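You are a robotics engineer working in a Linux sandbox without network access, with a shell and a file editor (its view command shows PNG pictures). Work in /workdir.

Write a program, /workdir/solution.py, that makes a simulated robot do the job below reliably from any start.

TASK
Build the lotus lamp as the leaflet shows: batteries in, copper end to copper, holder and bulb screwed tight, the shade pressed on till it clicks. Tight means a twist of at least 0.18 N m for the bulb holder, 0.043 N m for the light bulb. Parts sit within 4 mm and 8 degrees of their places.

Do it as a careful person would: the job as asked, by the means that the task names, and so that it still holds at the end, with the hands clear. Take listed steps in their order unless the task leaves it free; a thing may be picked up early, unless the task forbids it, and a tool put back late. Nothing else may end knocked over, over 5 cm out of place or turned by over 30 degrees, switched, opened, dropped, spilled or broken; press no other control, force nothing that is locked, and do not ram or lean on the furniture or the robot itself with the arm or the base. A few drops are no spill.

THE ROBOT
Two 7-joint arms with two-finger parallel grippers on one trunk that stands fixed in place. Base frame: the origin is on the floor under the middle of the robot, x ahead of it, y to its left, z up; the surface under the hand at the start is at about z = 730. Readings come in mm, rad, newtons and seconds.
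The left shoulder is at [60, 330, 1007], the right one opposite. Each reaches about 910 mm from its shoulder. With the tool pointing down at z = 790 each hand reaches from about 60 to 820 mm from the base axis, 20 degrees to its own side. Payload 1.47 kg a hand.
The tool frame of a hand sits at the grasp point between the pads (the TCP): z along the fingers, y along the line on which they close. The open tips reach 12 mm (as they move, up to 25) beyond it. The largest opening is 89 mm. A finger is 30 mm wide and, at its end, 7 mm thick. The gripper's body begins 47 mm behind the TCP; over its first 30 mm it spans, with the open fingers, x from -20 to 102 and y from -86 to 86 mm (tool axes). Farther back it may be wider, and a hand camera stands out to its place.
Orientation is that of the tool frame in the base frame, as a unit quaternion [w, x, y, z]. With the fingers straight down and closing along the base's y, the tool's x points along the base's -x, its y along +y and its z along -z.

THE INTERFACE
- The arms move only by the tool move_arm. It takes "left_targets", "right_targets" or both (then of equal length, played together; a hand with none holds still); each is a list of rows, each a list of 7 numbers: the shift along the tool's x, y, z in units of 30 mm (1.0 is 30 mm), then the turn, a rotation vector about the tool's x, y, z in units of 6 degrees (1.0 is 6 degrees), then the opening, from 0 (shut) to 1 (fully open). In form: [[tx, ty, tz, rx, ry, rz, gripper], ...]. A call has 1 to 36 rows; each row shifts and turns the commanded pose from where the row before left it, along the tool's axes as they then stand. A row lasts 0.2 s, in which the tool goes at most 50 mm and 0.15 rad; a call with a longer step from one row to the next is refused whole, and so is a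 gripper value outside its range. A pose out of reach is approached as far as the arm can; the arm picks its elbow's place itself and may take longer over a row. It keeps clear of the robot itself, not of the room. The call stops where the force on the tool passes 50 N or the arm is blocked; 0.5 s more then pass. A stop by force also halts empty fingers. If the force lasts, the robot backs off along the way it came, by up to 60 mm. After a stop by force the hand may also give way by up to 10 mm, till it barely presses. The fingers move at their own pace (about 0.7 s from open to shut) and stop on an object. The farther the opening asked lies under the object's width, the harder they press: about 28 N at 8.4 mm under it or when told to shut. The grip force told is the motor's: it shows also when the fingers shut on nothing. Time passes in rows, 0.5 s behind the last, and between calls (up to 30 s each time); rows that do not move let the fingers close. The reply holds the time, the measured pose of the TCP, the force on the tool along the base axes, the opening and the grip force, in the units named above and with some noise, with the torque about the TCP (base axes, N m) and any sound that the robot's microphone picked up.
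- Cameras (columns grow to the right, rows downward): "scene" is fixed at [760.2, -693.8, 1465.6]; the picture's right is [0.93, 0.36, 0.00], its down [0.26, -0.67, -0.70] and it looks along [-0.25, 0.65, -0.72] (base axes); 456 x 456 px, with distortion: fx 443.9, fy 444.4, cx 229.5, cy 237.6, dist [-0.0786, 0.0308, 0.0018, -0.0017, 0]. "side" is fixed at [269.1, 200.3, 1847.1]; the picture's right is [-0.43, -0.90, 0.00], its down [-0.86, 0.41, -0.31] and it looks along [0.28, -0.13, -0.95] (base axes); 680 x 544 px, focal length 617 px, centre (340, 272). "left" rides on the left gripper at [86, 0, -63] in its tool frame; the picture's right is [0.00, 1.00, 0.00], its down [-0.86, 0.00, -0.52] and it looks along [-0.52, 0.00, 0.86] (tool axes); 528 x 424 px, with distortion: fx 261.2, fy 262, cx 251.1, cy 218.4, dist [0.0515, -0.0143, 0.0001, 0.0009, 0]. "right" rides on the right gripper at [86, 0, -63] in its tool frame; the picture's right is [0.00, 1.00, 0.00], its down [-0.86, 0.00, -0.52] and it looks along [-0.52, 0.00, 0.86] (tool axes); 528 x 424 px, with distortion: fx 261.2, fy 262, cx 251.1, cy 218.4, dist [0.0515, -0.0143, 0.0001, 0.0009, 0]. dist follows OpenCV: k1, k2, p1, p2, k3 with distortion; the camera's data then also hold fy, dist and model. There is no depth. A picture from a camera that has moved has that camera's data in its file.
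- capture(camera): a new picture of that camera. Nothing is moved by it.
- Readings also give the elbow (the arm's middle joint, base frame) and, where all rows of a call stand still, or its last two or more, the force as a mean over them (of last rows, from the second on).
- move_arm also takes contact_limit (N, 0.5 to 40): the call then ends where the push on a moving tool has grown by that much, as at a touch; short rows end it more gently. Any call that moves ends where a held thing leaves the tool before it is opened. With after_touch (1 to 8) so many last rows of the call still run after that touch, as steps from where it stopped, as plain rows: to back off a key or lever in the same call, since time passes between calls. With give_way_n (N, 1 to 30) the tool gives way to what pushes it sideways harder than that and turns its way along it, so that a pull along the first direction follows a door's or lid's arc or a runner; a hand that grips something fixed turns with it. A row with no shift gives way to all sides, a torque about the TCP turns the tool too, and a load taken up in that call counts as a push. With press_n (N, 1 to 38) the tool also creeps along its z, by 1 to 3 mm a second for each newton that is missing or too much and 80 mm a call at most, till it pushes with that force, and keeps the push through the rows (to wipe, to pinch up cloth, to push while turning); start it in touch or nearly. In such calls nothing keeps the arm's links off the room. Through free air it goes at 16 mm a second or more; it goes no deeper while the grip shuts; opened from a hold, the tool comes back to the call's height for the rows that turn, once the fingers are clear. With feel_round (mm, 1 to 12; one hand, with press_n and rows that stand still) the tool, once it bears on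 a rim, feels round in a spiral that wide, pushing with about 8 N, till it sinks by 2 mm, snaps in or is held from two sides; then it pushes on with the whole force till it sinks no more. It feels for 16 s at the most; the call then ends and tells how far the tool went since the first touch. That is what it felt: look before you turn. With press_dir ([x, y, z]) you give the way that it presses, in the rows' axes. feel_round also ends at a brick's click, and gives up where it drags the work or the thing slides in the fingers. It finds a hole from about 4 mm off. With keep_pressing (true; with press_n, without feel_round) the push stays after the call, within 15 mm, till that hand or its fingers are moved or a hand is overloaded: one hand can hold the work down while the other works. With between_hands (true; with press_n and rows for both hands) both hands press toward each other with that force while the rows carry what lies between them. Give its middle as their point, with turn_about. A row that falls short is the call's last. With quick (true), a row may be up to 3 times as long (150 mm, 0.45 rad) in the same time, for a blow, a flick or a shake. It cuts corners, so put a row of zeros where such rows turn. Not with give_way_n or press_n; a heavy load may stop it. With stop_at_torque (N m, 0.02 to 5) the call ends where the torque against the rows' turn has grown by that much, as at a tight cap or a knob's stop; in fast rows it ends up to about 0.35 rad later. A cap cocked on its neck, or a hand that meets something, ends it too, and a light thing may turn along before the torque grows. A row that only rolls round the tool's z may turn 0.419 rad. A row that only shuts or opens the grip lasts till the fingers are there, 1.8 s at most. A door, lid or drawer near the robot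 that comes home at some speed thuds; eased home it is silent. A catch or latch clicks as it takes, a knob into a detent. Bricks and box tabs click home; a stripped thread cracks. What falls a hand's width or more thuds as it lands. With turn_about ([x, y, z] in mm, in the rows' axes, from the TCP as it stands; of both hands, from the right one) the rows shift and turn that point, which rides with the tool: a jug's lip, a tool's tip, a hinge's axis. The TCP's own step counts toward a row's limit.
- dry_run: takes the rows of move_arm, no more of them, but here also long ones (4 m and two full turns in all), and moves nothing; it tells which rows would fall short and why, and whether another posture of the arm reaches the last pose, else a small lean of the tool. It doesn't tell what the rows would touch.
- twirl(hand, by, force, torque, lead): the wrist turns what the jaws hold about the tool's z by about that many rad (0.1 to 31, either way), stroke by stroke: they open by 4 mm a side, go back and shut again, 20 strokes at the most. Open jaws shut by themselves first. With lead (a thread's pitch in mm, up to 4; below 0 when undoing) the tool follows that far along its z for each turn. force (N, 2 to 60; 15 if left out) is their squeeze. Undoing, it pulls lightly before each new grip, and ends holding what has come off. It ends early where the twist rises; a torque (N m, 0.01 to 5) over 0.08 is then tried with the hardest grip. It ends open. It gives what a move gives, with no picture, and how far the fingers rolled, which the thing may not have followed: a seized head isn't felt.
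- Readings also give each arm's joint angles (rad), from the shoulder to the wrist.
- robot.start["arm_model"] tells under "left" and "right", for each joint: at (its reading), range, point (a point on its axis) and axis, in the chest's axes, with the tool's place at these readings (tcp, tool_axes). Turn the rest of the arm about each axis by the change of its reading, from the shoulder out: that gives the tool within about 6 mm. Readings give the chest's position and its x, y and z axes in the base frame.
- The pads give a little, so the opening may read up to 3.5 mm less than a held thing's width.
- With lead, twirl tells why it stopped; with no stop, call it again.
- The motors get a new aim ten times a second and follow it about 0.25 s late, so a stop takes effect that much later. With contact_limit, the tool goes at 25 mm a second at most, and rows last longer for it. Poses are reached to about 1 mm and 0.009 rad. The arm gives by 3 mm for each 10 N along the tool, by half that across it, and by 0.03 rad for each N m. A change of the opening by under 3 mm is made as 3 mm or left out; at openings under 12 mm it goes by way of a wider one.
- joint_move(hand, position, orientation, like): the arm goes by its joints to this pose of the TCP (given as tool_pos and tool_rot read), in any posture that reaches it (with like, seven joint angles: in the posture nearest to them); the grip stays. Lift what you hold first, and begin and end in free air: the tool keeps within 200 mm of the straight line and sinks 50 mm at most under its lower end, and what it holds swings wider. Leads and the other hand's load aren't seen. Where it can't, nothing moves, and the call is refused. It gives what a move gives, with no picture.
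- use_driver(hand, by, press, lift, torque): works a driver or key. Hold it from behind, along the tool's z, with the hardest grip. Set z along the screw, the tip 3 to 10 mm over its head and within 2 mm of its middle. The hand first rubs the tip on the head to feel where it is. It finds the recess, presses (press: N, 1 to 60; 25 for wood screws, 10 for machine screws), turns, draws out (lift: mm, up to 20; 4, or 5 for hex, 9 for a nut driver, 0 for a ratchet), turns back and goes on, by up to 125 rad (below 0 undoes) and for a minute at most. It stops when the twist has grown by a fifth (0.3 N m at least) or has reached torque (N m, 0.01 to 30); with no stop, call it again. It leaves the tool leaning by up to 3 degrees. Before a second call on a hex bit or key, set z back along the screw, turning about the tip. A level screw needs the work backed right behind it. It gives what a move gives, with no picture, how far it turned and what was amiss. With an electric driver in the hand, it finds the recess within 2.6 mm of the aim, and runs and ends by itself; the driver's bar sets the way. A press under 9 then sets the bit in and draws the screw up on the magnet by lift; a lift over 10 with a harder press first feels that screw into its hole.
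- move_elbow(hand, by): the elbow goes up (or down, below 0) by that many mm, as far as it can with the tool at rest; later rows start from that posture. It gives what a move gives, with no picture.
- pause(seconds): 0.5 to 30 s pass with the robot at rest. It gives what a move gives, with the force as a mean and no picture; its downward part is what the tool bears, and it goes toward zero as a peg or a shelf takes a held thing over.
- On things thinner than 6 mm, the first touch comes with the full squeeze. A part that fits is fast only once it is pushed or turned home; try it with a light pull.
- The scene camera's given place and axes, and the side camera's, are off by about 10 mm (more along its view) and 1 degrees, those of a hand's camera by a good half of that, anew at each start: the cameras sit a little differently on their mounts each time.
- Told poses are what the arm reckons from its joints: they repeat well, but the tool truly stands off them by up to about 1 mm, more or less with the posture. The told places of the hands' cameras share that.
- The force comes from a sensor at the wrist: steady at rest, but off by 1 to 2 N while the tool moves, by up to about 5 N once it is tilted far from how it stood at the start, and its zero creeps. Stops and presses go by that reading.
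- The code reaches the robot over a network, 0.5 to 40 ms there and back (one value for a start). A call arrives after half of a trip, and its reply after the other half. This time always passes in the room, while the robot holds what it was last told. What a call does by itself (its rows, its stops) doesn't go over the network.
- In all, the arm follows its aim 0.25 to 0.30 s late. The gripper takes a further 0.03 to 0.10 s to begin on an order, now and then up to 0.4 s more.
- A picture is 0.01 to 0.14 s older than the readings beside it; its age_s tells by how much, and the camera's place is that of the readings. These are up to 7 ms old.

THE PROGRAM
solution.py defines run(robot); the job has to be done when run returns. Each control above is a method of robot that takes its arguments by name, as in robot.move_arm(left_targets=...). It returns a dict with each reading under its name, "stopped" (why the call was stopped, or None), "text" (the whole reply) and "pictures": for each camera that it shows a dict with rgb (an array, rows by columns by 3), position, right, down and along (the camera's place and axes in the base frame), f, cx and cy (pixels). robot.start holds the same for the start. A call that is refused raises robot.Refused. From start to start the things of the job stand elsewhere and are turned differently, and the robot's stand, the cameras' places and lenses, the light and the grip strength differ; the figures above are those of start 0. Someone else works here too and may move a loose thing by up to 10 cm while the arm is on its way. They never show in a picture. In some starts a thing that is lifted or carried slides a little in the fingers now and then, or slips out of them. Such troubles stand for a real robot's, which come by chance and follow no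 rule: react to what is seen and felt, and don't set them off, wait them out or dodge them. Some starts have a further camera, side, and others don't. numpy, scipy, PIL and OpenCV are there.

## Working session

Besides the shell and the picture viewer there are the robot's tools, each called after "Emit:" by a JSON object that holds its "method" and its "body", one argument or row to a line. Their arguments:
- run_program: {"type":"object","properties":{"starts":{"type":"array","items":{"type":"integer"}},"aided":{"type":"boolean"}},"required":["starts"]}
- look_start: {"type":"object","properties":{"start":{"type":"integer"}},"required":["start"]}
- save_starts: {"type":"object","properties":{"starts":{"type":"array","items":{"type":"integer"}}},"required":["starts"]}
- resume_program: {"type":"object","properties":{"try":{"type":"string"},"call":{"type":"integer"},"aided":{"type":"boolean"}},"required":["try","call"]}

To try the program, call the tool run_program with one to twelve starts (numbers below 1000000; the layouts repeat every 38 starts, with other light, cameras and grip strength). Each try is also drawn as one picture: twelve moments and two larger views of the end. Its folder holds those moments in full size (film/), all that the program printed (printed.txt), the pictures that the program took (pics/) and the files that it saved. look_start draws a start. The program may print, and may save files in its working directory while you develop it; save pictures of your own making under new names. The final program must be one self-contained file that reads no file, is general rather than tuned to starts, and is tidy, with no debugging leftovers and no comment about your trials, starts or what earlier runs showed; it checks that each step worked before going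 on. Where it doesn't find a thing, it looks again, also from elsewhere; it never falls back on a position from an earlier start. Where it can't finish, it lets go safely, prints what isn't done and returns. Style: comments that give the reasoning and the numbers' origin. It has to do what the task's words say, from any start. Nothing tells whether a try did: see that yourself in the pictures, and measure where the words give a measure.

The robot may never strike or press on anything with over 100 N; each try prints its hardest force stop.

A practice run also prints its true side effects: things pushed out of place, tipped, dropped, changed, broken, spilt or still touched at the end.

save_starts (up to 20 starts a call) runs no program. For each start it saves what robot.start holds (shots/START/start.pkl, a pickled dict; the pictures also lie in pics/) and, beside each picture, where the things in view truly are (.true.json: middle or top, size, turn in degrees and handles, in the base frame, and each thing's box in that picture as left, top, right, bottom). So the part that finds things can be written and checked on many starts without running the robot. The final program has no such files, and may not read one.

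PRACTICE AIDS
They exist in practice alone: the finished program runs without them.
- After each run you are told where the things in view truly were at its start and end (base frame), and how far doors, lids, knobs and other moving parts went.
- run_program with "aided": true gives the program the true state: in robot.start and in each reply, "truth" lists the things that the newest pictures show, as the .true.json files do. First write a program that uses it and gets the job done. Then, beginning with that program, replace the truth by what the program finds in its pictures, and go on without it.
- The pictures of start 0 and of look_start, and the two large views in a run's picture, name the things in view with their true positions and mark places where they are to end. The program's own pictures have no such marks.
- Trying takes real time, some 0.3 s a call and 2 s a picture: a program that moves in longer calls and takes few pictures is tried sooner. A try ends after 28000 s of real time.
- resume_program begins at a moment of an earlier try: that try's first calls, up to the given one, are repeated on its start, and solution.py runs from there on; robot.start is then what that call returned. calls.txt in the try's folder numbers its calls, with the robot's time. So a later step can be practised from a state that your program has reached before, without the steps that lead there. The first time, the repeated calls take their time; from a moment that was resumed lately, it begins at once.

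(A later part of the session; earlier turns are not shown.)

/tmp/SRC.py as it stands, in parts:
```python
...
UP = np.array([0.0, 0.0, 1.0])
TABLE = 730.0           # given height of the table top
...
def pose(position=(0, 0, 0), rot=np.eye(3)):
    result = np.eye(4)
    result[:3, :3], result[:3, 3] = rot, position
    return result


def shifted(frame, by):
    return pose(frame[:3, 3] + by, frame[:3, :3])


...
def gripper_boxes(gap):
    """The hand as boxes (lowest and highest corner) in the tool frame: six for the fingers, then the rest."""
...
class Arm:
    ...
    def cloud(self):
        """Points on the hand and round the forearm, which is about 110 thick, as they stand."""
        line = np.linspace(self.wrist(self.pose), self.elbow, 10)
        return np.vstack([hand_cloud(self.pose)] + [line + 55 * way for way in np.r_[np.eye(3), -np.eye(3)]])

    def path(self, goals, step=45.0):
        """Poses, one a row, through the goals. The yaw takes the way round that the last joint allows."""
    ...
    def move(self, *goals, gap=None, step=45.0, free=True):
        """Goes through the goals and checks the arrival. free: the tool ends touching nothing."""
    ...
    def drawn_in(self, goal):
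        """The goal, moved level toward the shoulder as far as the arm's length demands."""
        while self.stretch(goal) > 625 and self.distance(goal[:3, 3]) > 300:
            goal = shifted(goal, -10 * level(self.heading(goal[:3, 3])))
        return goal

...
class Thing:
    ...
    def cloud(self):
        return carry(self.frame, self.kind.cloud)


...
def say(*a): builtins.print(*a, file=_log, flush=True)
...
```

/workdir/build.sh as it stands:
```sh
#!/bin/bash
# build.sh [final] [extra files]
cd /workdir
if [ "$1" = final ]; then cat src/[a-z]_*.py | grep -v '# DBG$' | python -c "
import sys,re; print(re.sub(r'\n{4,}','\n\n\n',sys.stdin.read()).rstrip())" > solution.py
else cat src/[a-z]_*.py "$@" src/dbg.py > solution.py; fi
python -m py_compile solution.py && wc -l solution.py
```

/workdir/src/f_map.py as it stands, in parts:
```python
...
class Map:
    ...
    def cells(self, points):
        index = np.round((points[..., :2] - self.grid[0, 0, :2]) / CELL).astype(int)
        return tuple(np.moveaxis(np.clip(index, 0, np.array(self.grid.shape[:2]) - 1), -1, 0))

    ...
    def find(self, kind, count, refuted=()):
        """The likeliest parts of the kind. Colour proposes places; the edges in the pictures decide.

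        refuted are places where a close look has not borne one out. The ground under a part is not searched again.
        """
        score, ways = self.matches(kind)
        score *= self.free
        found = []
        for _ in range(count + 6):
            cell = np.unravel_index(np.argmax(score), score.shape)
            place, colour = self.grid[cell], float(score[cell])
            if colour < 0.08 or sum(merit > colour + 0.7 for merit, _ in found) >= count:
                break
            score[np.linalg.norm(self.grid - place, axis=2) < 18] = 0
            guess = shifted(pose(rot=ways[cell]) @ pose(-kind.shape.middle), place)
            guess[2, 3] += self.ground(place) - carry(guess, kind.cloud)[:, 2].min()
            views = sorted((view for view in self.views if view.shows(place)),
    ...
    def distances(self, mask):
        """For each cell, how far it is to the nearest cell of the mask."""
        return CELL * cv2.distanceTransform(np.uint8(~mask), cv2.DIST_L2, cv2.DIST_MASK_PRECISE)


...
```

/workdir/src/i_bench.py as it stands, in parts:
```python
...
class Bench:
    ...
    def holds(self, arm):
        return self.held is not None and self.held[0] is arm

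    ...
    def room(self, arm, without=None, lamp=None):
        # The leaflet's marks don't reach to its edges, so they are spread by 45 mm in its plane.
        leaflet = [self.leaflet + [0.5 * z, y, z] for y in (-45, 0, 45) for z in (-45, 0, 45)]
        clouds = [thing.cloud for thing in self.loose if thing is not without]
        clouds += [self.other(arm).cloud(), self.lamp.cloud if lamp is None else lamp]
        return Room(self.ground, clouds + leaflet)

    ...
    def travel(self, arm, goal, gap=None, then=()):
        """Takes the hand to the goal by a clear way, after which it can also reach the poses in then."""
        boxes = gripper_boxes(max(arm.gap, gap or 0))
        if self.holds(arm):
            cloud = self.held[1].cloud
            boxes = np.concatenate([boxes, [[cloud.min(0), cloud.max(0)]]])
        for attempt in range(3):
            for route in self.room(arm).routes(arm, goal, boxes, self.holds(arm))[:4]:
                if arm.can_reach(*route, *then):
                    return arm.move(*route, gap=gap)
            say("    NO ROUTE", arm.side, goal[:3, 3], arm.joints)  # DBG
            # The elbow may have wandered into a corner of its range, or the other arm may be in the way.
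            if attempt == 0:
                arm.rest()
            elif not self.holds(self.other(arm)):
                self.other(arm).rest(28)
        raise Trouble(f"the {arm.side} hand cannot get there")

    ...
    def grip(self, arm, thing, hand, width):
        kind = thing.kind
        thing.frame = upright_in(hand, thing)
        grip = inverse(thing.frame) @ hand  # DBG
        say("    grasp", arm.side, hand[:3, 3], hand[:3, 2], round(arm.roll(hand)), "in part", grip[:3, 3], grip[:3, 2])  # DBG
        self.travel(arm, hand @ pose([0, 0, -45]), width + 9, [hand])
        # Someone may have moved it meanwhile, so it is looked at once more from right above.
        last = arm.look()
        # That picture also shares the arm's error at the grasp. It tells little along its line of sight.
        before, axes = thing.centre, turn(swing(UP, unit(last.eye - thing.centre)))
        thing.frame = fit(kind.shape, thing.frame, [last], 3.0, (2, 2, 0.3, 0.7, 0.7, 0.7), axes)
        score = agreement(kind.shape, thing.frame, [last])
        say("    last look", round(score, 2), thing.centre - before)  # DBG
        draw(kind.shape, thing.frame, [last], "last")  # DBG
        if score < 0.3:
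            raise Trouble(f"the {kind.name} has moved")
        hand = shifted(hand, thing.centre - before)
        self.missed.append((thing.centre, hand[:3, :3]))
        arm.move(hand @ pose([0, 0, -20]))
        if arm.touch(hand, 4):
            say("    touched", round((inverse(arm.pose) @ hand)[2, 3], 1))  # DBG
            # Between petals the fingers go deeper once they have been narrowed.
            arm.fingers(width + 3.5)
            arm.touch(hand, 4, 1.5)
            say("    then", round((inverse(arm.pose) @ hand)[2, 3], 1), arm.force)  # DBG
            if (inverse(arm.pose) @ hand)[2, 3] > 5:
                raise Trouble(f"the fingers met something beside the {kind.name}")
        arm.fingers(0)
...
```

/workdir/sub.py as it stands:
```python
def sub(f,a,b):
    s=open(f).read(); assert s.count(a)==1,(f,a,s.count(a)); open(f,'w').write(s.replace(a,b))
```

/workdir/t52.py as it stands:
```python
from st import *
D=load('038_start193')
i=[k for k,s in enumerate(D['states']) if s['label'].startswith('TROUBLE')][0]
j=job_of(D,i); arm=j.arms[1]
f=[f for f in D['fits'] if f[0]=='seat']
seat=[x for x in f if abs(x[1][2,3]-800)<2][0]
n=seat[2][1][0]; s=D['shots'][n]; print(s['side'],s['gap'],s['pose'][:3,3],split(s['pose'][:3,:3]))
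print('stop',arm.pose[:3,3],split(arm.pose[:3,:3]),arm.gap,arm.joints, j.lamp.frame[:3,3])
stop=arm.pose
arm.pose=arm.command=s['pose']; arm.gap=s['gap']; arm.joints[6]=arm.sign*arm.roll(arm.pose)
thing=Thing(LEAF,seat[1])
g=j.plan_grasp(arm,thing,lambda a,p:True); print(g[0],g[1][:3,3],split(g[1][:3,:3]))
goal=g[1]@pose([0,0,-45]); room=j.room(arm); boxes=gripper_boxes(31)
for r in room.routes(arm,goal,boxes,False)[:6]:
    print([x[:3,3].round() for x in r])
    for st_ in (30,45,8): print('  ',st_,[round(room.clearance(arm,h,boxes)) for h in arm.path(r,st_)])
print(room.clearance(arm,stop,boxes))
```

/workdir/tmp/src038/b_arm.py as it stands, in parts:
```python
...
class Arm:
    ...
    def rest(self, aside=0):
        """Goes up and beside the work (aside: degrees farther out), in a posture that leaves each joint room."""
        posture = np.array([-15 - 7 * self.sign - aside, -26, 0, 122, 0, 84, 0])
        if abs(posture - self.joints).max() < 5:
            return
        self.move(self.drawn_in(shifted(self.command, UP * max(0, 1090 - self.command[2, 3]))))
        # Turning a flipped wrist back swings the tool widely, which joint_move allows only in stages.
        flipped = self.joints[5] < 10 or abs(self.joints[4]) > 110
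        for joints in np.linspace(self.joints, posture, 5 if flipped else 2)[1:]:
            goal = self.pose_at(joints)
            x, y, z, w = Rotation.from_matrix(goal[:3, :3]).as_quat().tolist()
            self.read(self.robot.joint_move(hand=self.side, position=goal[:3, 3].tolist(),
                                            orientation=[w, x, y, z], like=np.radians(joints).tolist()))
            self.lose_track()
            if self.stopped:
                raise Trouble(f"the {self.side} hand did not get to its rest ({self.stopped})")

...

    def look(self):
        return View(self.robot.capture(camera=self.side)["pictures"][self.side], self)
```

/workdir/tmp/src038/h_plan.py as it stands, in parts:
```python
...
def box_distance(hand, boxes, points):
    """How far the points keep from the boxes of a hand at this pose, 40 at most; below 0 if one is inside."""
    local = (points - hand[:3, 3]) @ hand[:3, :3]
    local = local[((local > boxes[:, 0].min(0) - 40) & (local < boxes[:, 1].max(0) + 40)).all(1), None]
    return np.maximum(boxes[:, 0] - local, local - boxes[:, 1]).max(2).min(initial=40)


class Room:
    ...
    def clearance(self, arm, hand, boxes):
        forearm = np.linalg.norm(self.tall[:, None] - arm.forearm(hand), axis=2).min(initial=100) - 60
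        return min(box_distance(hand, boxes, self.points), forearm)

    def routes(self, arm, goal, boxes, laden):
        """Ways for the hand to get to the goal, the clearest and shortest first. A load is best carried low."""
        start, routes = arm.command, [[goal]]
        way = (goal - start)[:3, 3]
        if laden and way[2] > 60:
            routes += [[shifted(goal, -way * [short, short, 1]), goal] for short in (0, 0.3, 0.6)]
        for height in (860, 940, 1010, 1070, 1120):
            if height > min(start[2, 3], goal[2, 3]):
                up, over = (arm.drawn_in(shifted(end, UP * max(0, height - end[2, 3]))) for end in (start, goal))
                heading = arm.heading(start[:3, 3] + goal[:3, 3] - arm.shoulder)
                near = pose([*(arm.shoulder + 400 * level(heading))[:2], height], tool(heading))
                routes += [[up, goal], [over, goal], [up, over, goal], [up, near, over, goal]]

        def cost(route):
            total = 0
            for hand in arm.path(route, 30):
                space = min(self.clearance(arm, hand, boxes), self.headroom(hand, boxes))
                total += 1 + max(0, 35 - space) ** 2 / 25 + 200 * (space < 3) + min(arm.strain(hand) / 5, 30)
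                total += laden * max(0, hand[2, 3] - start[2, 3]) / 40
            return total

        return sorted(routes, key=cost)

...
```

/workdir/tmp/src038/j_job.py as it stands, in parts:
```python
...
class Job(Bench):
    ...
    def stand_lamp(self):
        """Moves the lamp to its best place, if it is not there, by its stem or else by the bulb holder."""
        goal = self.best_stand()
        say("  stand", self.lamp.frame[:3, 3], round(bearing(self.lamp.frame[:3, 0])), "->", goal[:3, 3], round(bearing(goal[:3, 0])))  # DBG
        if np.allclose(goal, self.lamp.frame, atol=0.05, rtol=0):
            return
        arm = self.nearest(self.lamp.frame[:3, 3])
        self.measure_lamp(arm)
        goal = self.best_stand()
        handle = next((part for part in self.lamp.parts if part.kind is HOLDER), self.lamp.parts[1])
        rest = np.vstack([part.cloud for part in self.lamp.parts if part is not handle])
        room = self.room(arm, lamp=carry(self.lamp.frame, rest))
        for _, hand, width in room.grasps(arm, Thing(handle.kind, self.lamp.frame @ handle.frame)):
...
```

View /workdir/v.png

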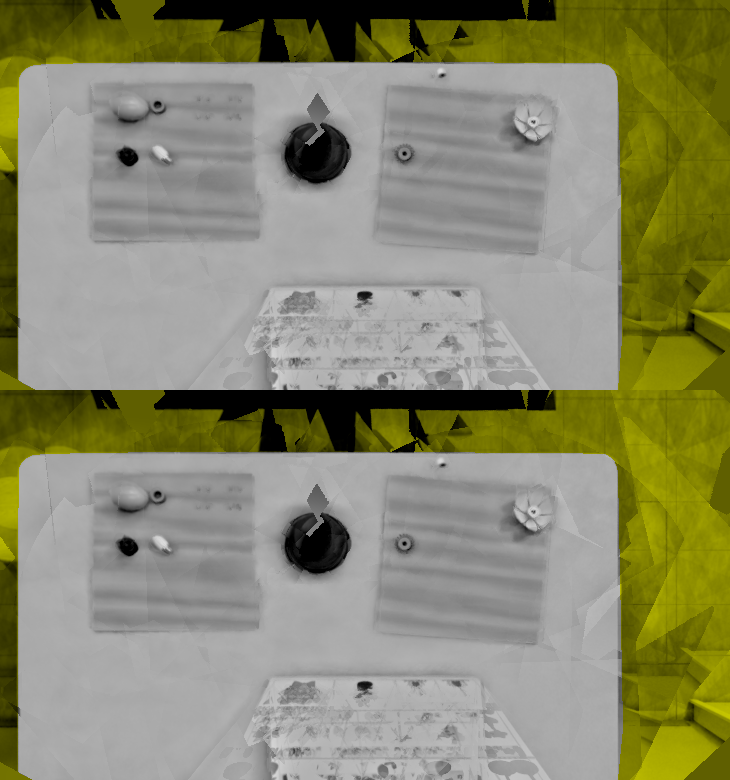

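```bash
cd /workdir && python - <<'E'
from sub import sub
sub('src/f_map.py','''            if abs(thing.cloud[:, 2].min() - TABLE - 3) < 10 and np.linalg.norm((thing.centre - place)[:2]) < 14 \\
                    and self.distances(~self.table)[self.cells(thing.centre)] > 6:
''','''            lies = abs(thing.cloud[:, 2].min() - TABLE - 3) < 10 and inland[self.cells(thing.centre)] > 6
            if lies and agreed > 0.2 and np.linalg.norm((thing.centre - place)[:2]) < 18:
''')
sub('src/f_map.py','''        found = []
        for _ in range(count + 6):''','''        found, inland = [], self.distances(~self.table)
        for _ in range(count + 6):''')
sub('src/j_job.py','atol=0.05, rtol=0','atol=[0.05, 0.05, 0.05, 1], rtol=0')
sub('src/h_plan.py','''                routes += [[up, goal], [over, goal], [up, over, goal], [up, near, over, goal]]
''','''                routes += [[up, goal], [over, goal], [up, over, goal], [up, near, over, goal]]
                if height == 1070 and self.clearance(arm, goal, boxes) < 20:      # a tight place is entered sideways
                    for beside in (goal @ pose([0, side, 0]) for side in (100, -100)):
                        routes += [[up, arm.drawn_in(shifted(beside, UP * max(0, height - beside[2, 3]))), beside, goal]]
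''')
sub('src/i_bench.py','''        for attempt in range(3):
            for route in self.room(arm).routes(arm, goal, boxes, self.holds(arm))[:4]:
                if arm.can_reach''','''
        def spares_lamp(route):     # the boxes stand up to 3.5 mm proud of the fingers' rounded shapes
            clear = all(box_distance(hand, bare, lamp) > -3.5 for hand in arm.path(route, 15))  # DBG
            if not clear: say("      refused", [each[:3, 3].round() for each in route])  # DBG
            return all(box_distance(hand, bare, lamp) > -3.5 for hand in arm.path(route, 15))

        for attempt in range(3):
            routes = self.room(arm).routes(arm, goal, boxes, self.holds(arm))
            for route in itertools.islice(filter(spares_lamp, routes), 4):
                if arm.can_reach''')
sub('src/i_bench.py','''        boxes = gripper_boxes(max(arm.gap, gap or 0))
        if self.holds(arm):''','''        boxes, bare, lamp = gripper_boxes(max(arm.gap, gap or 0)), gripper_boxes(gap or arm.gap), self.lamp.cloud
        if self.holds(arm):''')
sub('src/i_bench.py','''        self.travel(arm, hand @ pose([0, 0, -45]), width + 9, [hand])
''','''        self.missed.append((thing.centre, hand[:3, :3]))
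        self.travel(arm, hand @ pose([0, 0, -45]), width + 9, [hand])
''')
sub('src/i_bench.py','''        self.missed.append((thing.centre, hand[:3, :3]))
        arm.move(hand @ pose([0, 0, -20]))''','''        arm.move(hand @ pose([0, 0, -20]))''')
E
python t52.py | cut -c1-330 | grep -v "^   45\|^   8"
```

```text
right 28.8 [434.4  38.1 995.7] (array([  5.7 , -39.55,   0.  ]), np.float64(-170.96882470398754))
stop [434.4  13.1 968.2] (array([-10.24,  39.2 ,   0.  ]), np.float64(24.991377530289398)) 31.9 [-122.1   -53.57  128.92   51.62   43.6   128.57   -3.09] [437.48  40.09 730.  ]
45.71837676566363 [443.73  39.25 833.8 ] (array([-10.27,  39.22,   0.  ]), np.float64(24.77059845183059))
[array([ 434.,   38., 1070.]), array([ 442.,  -88., 1070.]), array([510., -45., 857.]), array([472.,  47., 868.])]
   30 [24, 40, 40, 40, 40, 40, 40, 40, 40, 40, 40, 40, 40, 40, 40, 40, 40, 40, 40, 40, 40, 40, 40, 40, 40, 40, 40, 40, 40, 40, 40, 40, 40, 40, 40, 40, 40, 40, 40, 40, 40, 40, 30, 22, 5, 5]
[array([ 434.,   38., 1070.]), array([ 359.,   45., 1070.]), array([434., 139., 879.]), array([472.,  47., 868.])]
   30 [24, 40, 40, 40, 40, 40, 40, 40, 40, 40, 40, 40, 40, 40, 40, 40, 40, 40, 40, 40, 40, 40, 40, 40, 40, 40, 40, 40, 40, 40, 40, 40, 40, 40, 40, 40, 28, 22, 18, 14, 21, 30, 24, 10, 2, 5]
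[array([ 434.,   38., 1070.]), array([ 350.,  -55., 1070.]), array([ 398.,  -21., 1070.]), array([472.,  47., 868.])]
   30 [24, 40, 40, 40, 40, 40, 40, 40, 40, 40, 40, 40, 40, 40, 40, 40, 40, 40, 40, 40, 40, 40, 40, 40, 40, 40, 40, 40, 40, 40, 40, 40, 40, 40, 40, 40, 40, 25, -1, -7, -5, 0, 5]
[array([ 434.,   38., 1070.]), array([ 398.,  -21., 1070.]), array([472.,  47., 868.])]
   30 [24, 40, 40, 40, 40, 40, 40, 40, 40, 40, 40, 40, 40, 40, 40, 40, 40, 40, 40, 40, 40, 40, 40, 40, 40, 40, 40, 40, 40, 40, 40, 40, 40, 40, 40, 40, 25, -1, -7, -5, 0, 5]
[array([ 434.,   38., 1120.]), array([ 350.,  -55., 1120.]), array([ 376.,  -41., 1120.]), array([472.,  47., 868.])]
   30 [24, 40, 40, 40, 40, 40, 40, 40, 40, 40, 40, 40, 40, 40, 40, 40, 40, 40, 40, 40, 40, 40, 40, 40, 40, 40, 40, 40, 40, 40, 40, 40, 40, 40, 40, 40, 40, 40, 40, 40, 40, 26, 1, -7, -5, 0, 5]
[array([ 434.,   38., 1120.]), array([ 376.,  -41., 1120.]), array([472.,  47., 868.])]
   30 [24, 40, 40, 40, 40, 40, 40, 40, 40, 40, 40, 40, 40, 40, 40, 40, 40, 40, 40, 40, 40, 40, 40, 40, 40, 40, 40, 40, 40, 40, 40, 40, 40, 40, 40, 40, 40, 40, 40, 40, 26, 1, -7, -5, 0, 5]
-0.674083849933865
```

```bash
cd /workdir && python - <<'E'
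from sub import sub
sub('src/i_bench.py',"# the boxes stand up to 3.5 mm proud of the fingers' rounded shapes","# as in a grasp, the hand's generous boxes may graze it by 3 mm")
sub('src/h_plan.py','''                    for beside in (goal @ pose([0, side, 0]) for side in (100, -100)):
                        routes += [[up, arm.drawn_in(shifted(beside, UP * max(0, height - beside[2, 3]))), beside, goal]]
''','''                    besides = [goal @ pose([0, side, 0]) for side in (100, -100)]
                    routes += [[up, arm.raised(beside, height), beside, goal] for beside in besides]
''')
sub('src/h_plan.py','''                up, over = (arm.drawn_in(shifted(end, UP * max(0, height - end[2, 3]))) for end in (start, goal))
''','''                up, over = arm.raised(start, height), arm.raised(goal, height)
''')
sub('src/b_arm.py','''        self.move(self.drawn_in(shifted(self.command, UP * max(0, 1090 - self.command[2, 3]))))
''','''        self.move(self.raised(self.command, 1090))
''')
sub('src/b_arm.py','''    def look(self):''','''    def raised(self, goal, height):
        return self.drawn_in(shifted(goal, UP * max(0, height - goal[2, 3])))

    def look(self):''')
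E
cat res.py; python res.py 038_start210 | tail -12
```

```text
"""res.py RUN index : build solution.py that resumes at that snapshot; prints the call number"""
import sys,glob,pickle,zlib,base64,os
f=sorted(glob.glob(f'/workdir/runs/{sys.argv[1]}*'))[-1]; D=pickle.load(open(f+'/dbg.pkl','rb'))
if len(sys.argv)<3:
    for i,s in enumerate(D['states']): print(i,s['call'],s['label'])
else:
    s=D['states'][int(sys.argv[2])]
    open('/tmp/resume.py','w').write('_RESUME = %r\n'%base64.b64encode(zlib.compress(pickle.dumps(s))).decode())
    os.system('./build.sh /tmp/resume.py'); print(os.path.basename(f),s['call'],s['label'])
16 581 the spacer at 181 mm
17 596 TROUBLE the spacer is not where it was seen
18 636 the spacer at 181 mm
19 651 TROUBLE the spacer is not where it was seen
20 691 the spacer at 181 mm
21 712 TROUBLE the spacer is not where it was seen
22 753 the spacer at 181 mm
23 768 TROUBLE the spacer is not where it was seen
24 824 the spacer at 181 mm
25 833 TROUBLE the left hand finds no place to look from
26 873 the spacer at 181 mm
27 894 TROUBLE the spacer is not where it was seen
```

```bash
cd /workdir && python res.py 038_start210 | sed -n 12,16p; python res.py 038_start210 14
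```

```text
11 411 the medium petal tier at 165 mm
12 464 the spacer at 181 mm
13 478 TROUBLE the left hand did not arrive (stopped in row 3 (left hand): the held thing left the tool; the commanded pose is now the measured one)
14 520 the spacer at 181 mm
15 541 TROUBLE the spacer is not where it was seen
2072 solution.py
038_start210 520 the spacer at 181 mm
```

Emit:
{"method": "resume_program", "body": {
  "try": "038_start210",
  "call": 520
}}

```text
start 210: the program ran to its end; ended at 1329 s after 290 calls; force stops 0; side effects: none; picture: runs/039_start210/film.png
truly, at the start (base frame, mm): lamp foot middle [571.0, 13.0, 844.0], turned 109.0 degrees; battery middle [390.0, -169.0, 743.0], turned -90.0 degrees; battery middle [390.0, -234.0, 743.0], turned -90.0 degrees; foot cover middle [657.0, -455.0, 754.0], turned 49.0 degrees; stem sleeve middle [341.0, -422.0, 744.0], turned -111.0 degrees; leaf pair middle [640.0, -160.0, 743.0], turned -116.0 degrees; stem sleeve middle [328.0, -310.0, 738.0], turned -8.0 degrees; leaf pair middle [550.0, -220.0, 743.0], turned -90.0 degrees; stem sleeve middle [463.0, -184.0, 744.0], turned -82.0 degrees; calyx middle [458.0, 259.0, 743.0], turned -94.0 degrees; large petal tier middle [602.0, 402.0, 752.0], turned 95.0 degrees; spacer middle [395.0, 299.0, 740.0], turned 99.0 degrees; medium petal tier middle [619.0, 195.0, 757.0], turned -94.0 degrees; spacer middle [391.0, 129.0, 739.0], turned -26.0 degrees; small petal tier middle [425.0, 424.0, 758.0], turned 51.0 degrees; stamen crown middle [486.0, 168.0, 741.0], turned 89.0 degrees
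truly, at the end (base frame, mm): lamp foot middle [482.0, -8.0, 844.0], turned 33.0 degrees; battery middle [503.0, 4.0, 751.0], turned 33.0 degrees; battery middle [461.0, -21.0, 751.0], turned -148.0 degrees; foot cover middle [482.0, -9.0, 764.0], turned 110.0 degrees; stem sleeve middle [482.0, -8.0, 848.0], turned -5.0 degrees; leaf pair middle [481.0, -9.0, 807.0], turned -91.0 degrees; stem sleeve middle [482.0, -8.0, 820.0], turned 73.0 degrees; leaf pair middle [482.0, -8.0, 835.0], turned 2.0 degrees; stem sleeve middle [482.0, -9.0, 792.0], turned 22.0 degrees; calyx middle [479.0, -10.0, 863.0], turned -146.0 degrees; large petal tier middle [482.0, -9.0, 885.0], turned -28.0 degrees; spacer middle [482.0, -9.0, 915.0], turned 102.0 degrees; medium petal tier middle [482.0, -8.0, 915.0], turned -178.0 degrees; spacer middle [482.0, -8.0, 890.0], turned -43.0 degrees; small petal tier middle [482.0, -9.0, 942.0], turned -28.0 degrees; stamen crown middle [482.0, -9.0, 941.0], turned 24.0 degrees
At the spacer at 181 mm: the spacer is not where it was seen.
The lamp is built.
```

```bash
cd /workdir && ./build.sh final && python unused.py && awk 'length > 120 {print FNR": "length}' solution.py; ./build.sh; rm -rf tmp/src040; cp -r src tmp/src040; df -h /workdir | tail -1
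```

```text
1935 solution.py
unused globals {'run'}
unused attrs set()
2071 solution.py
/dev/vda        252G  8.5G   73G  11% /
```

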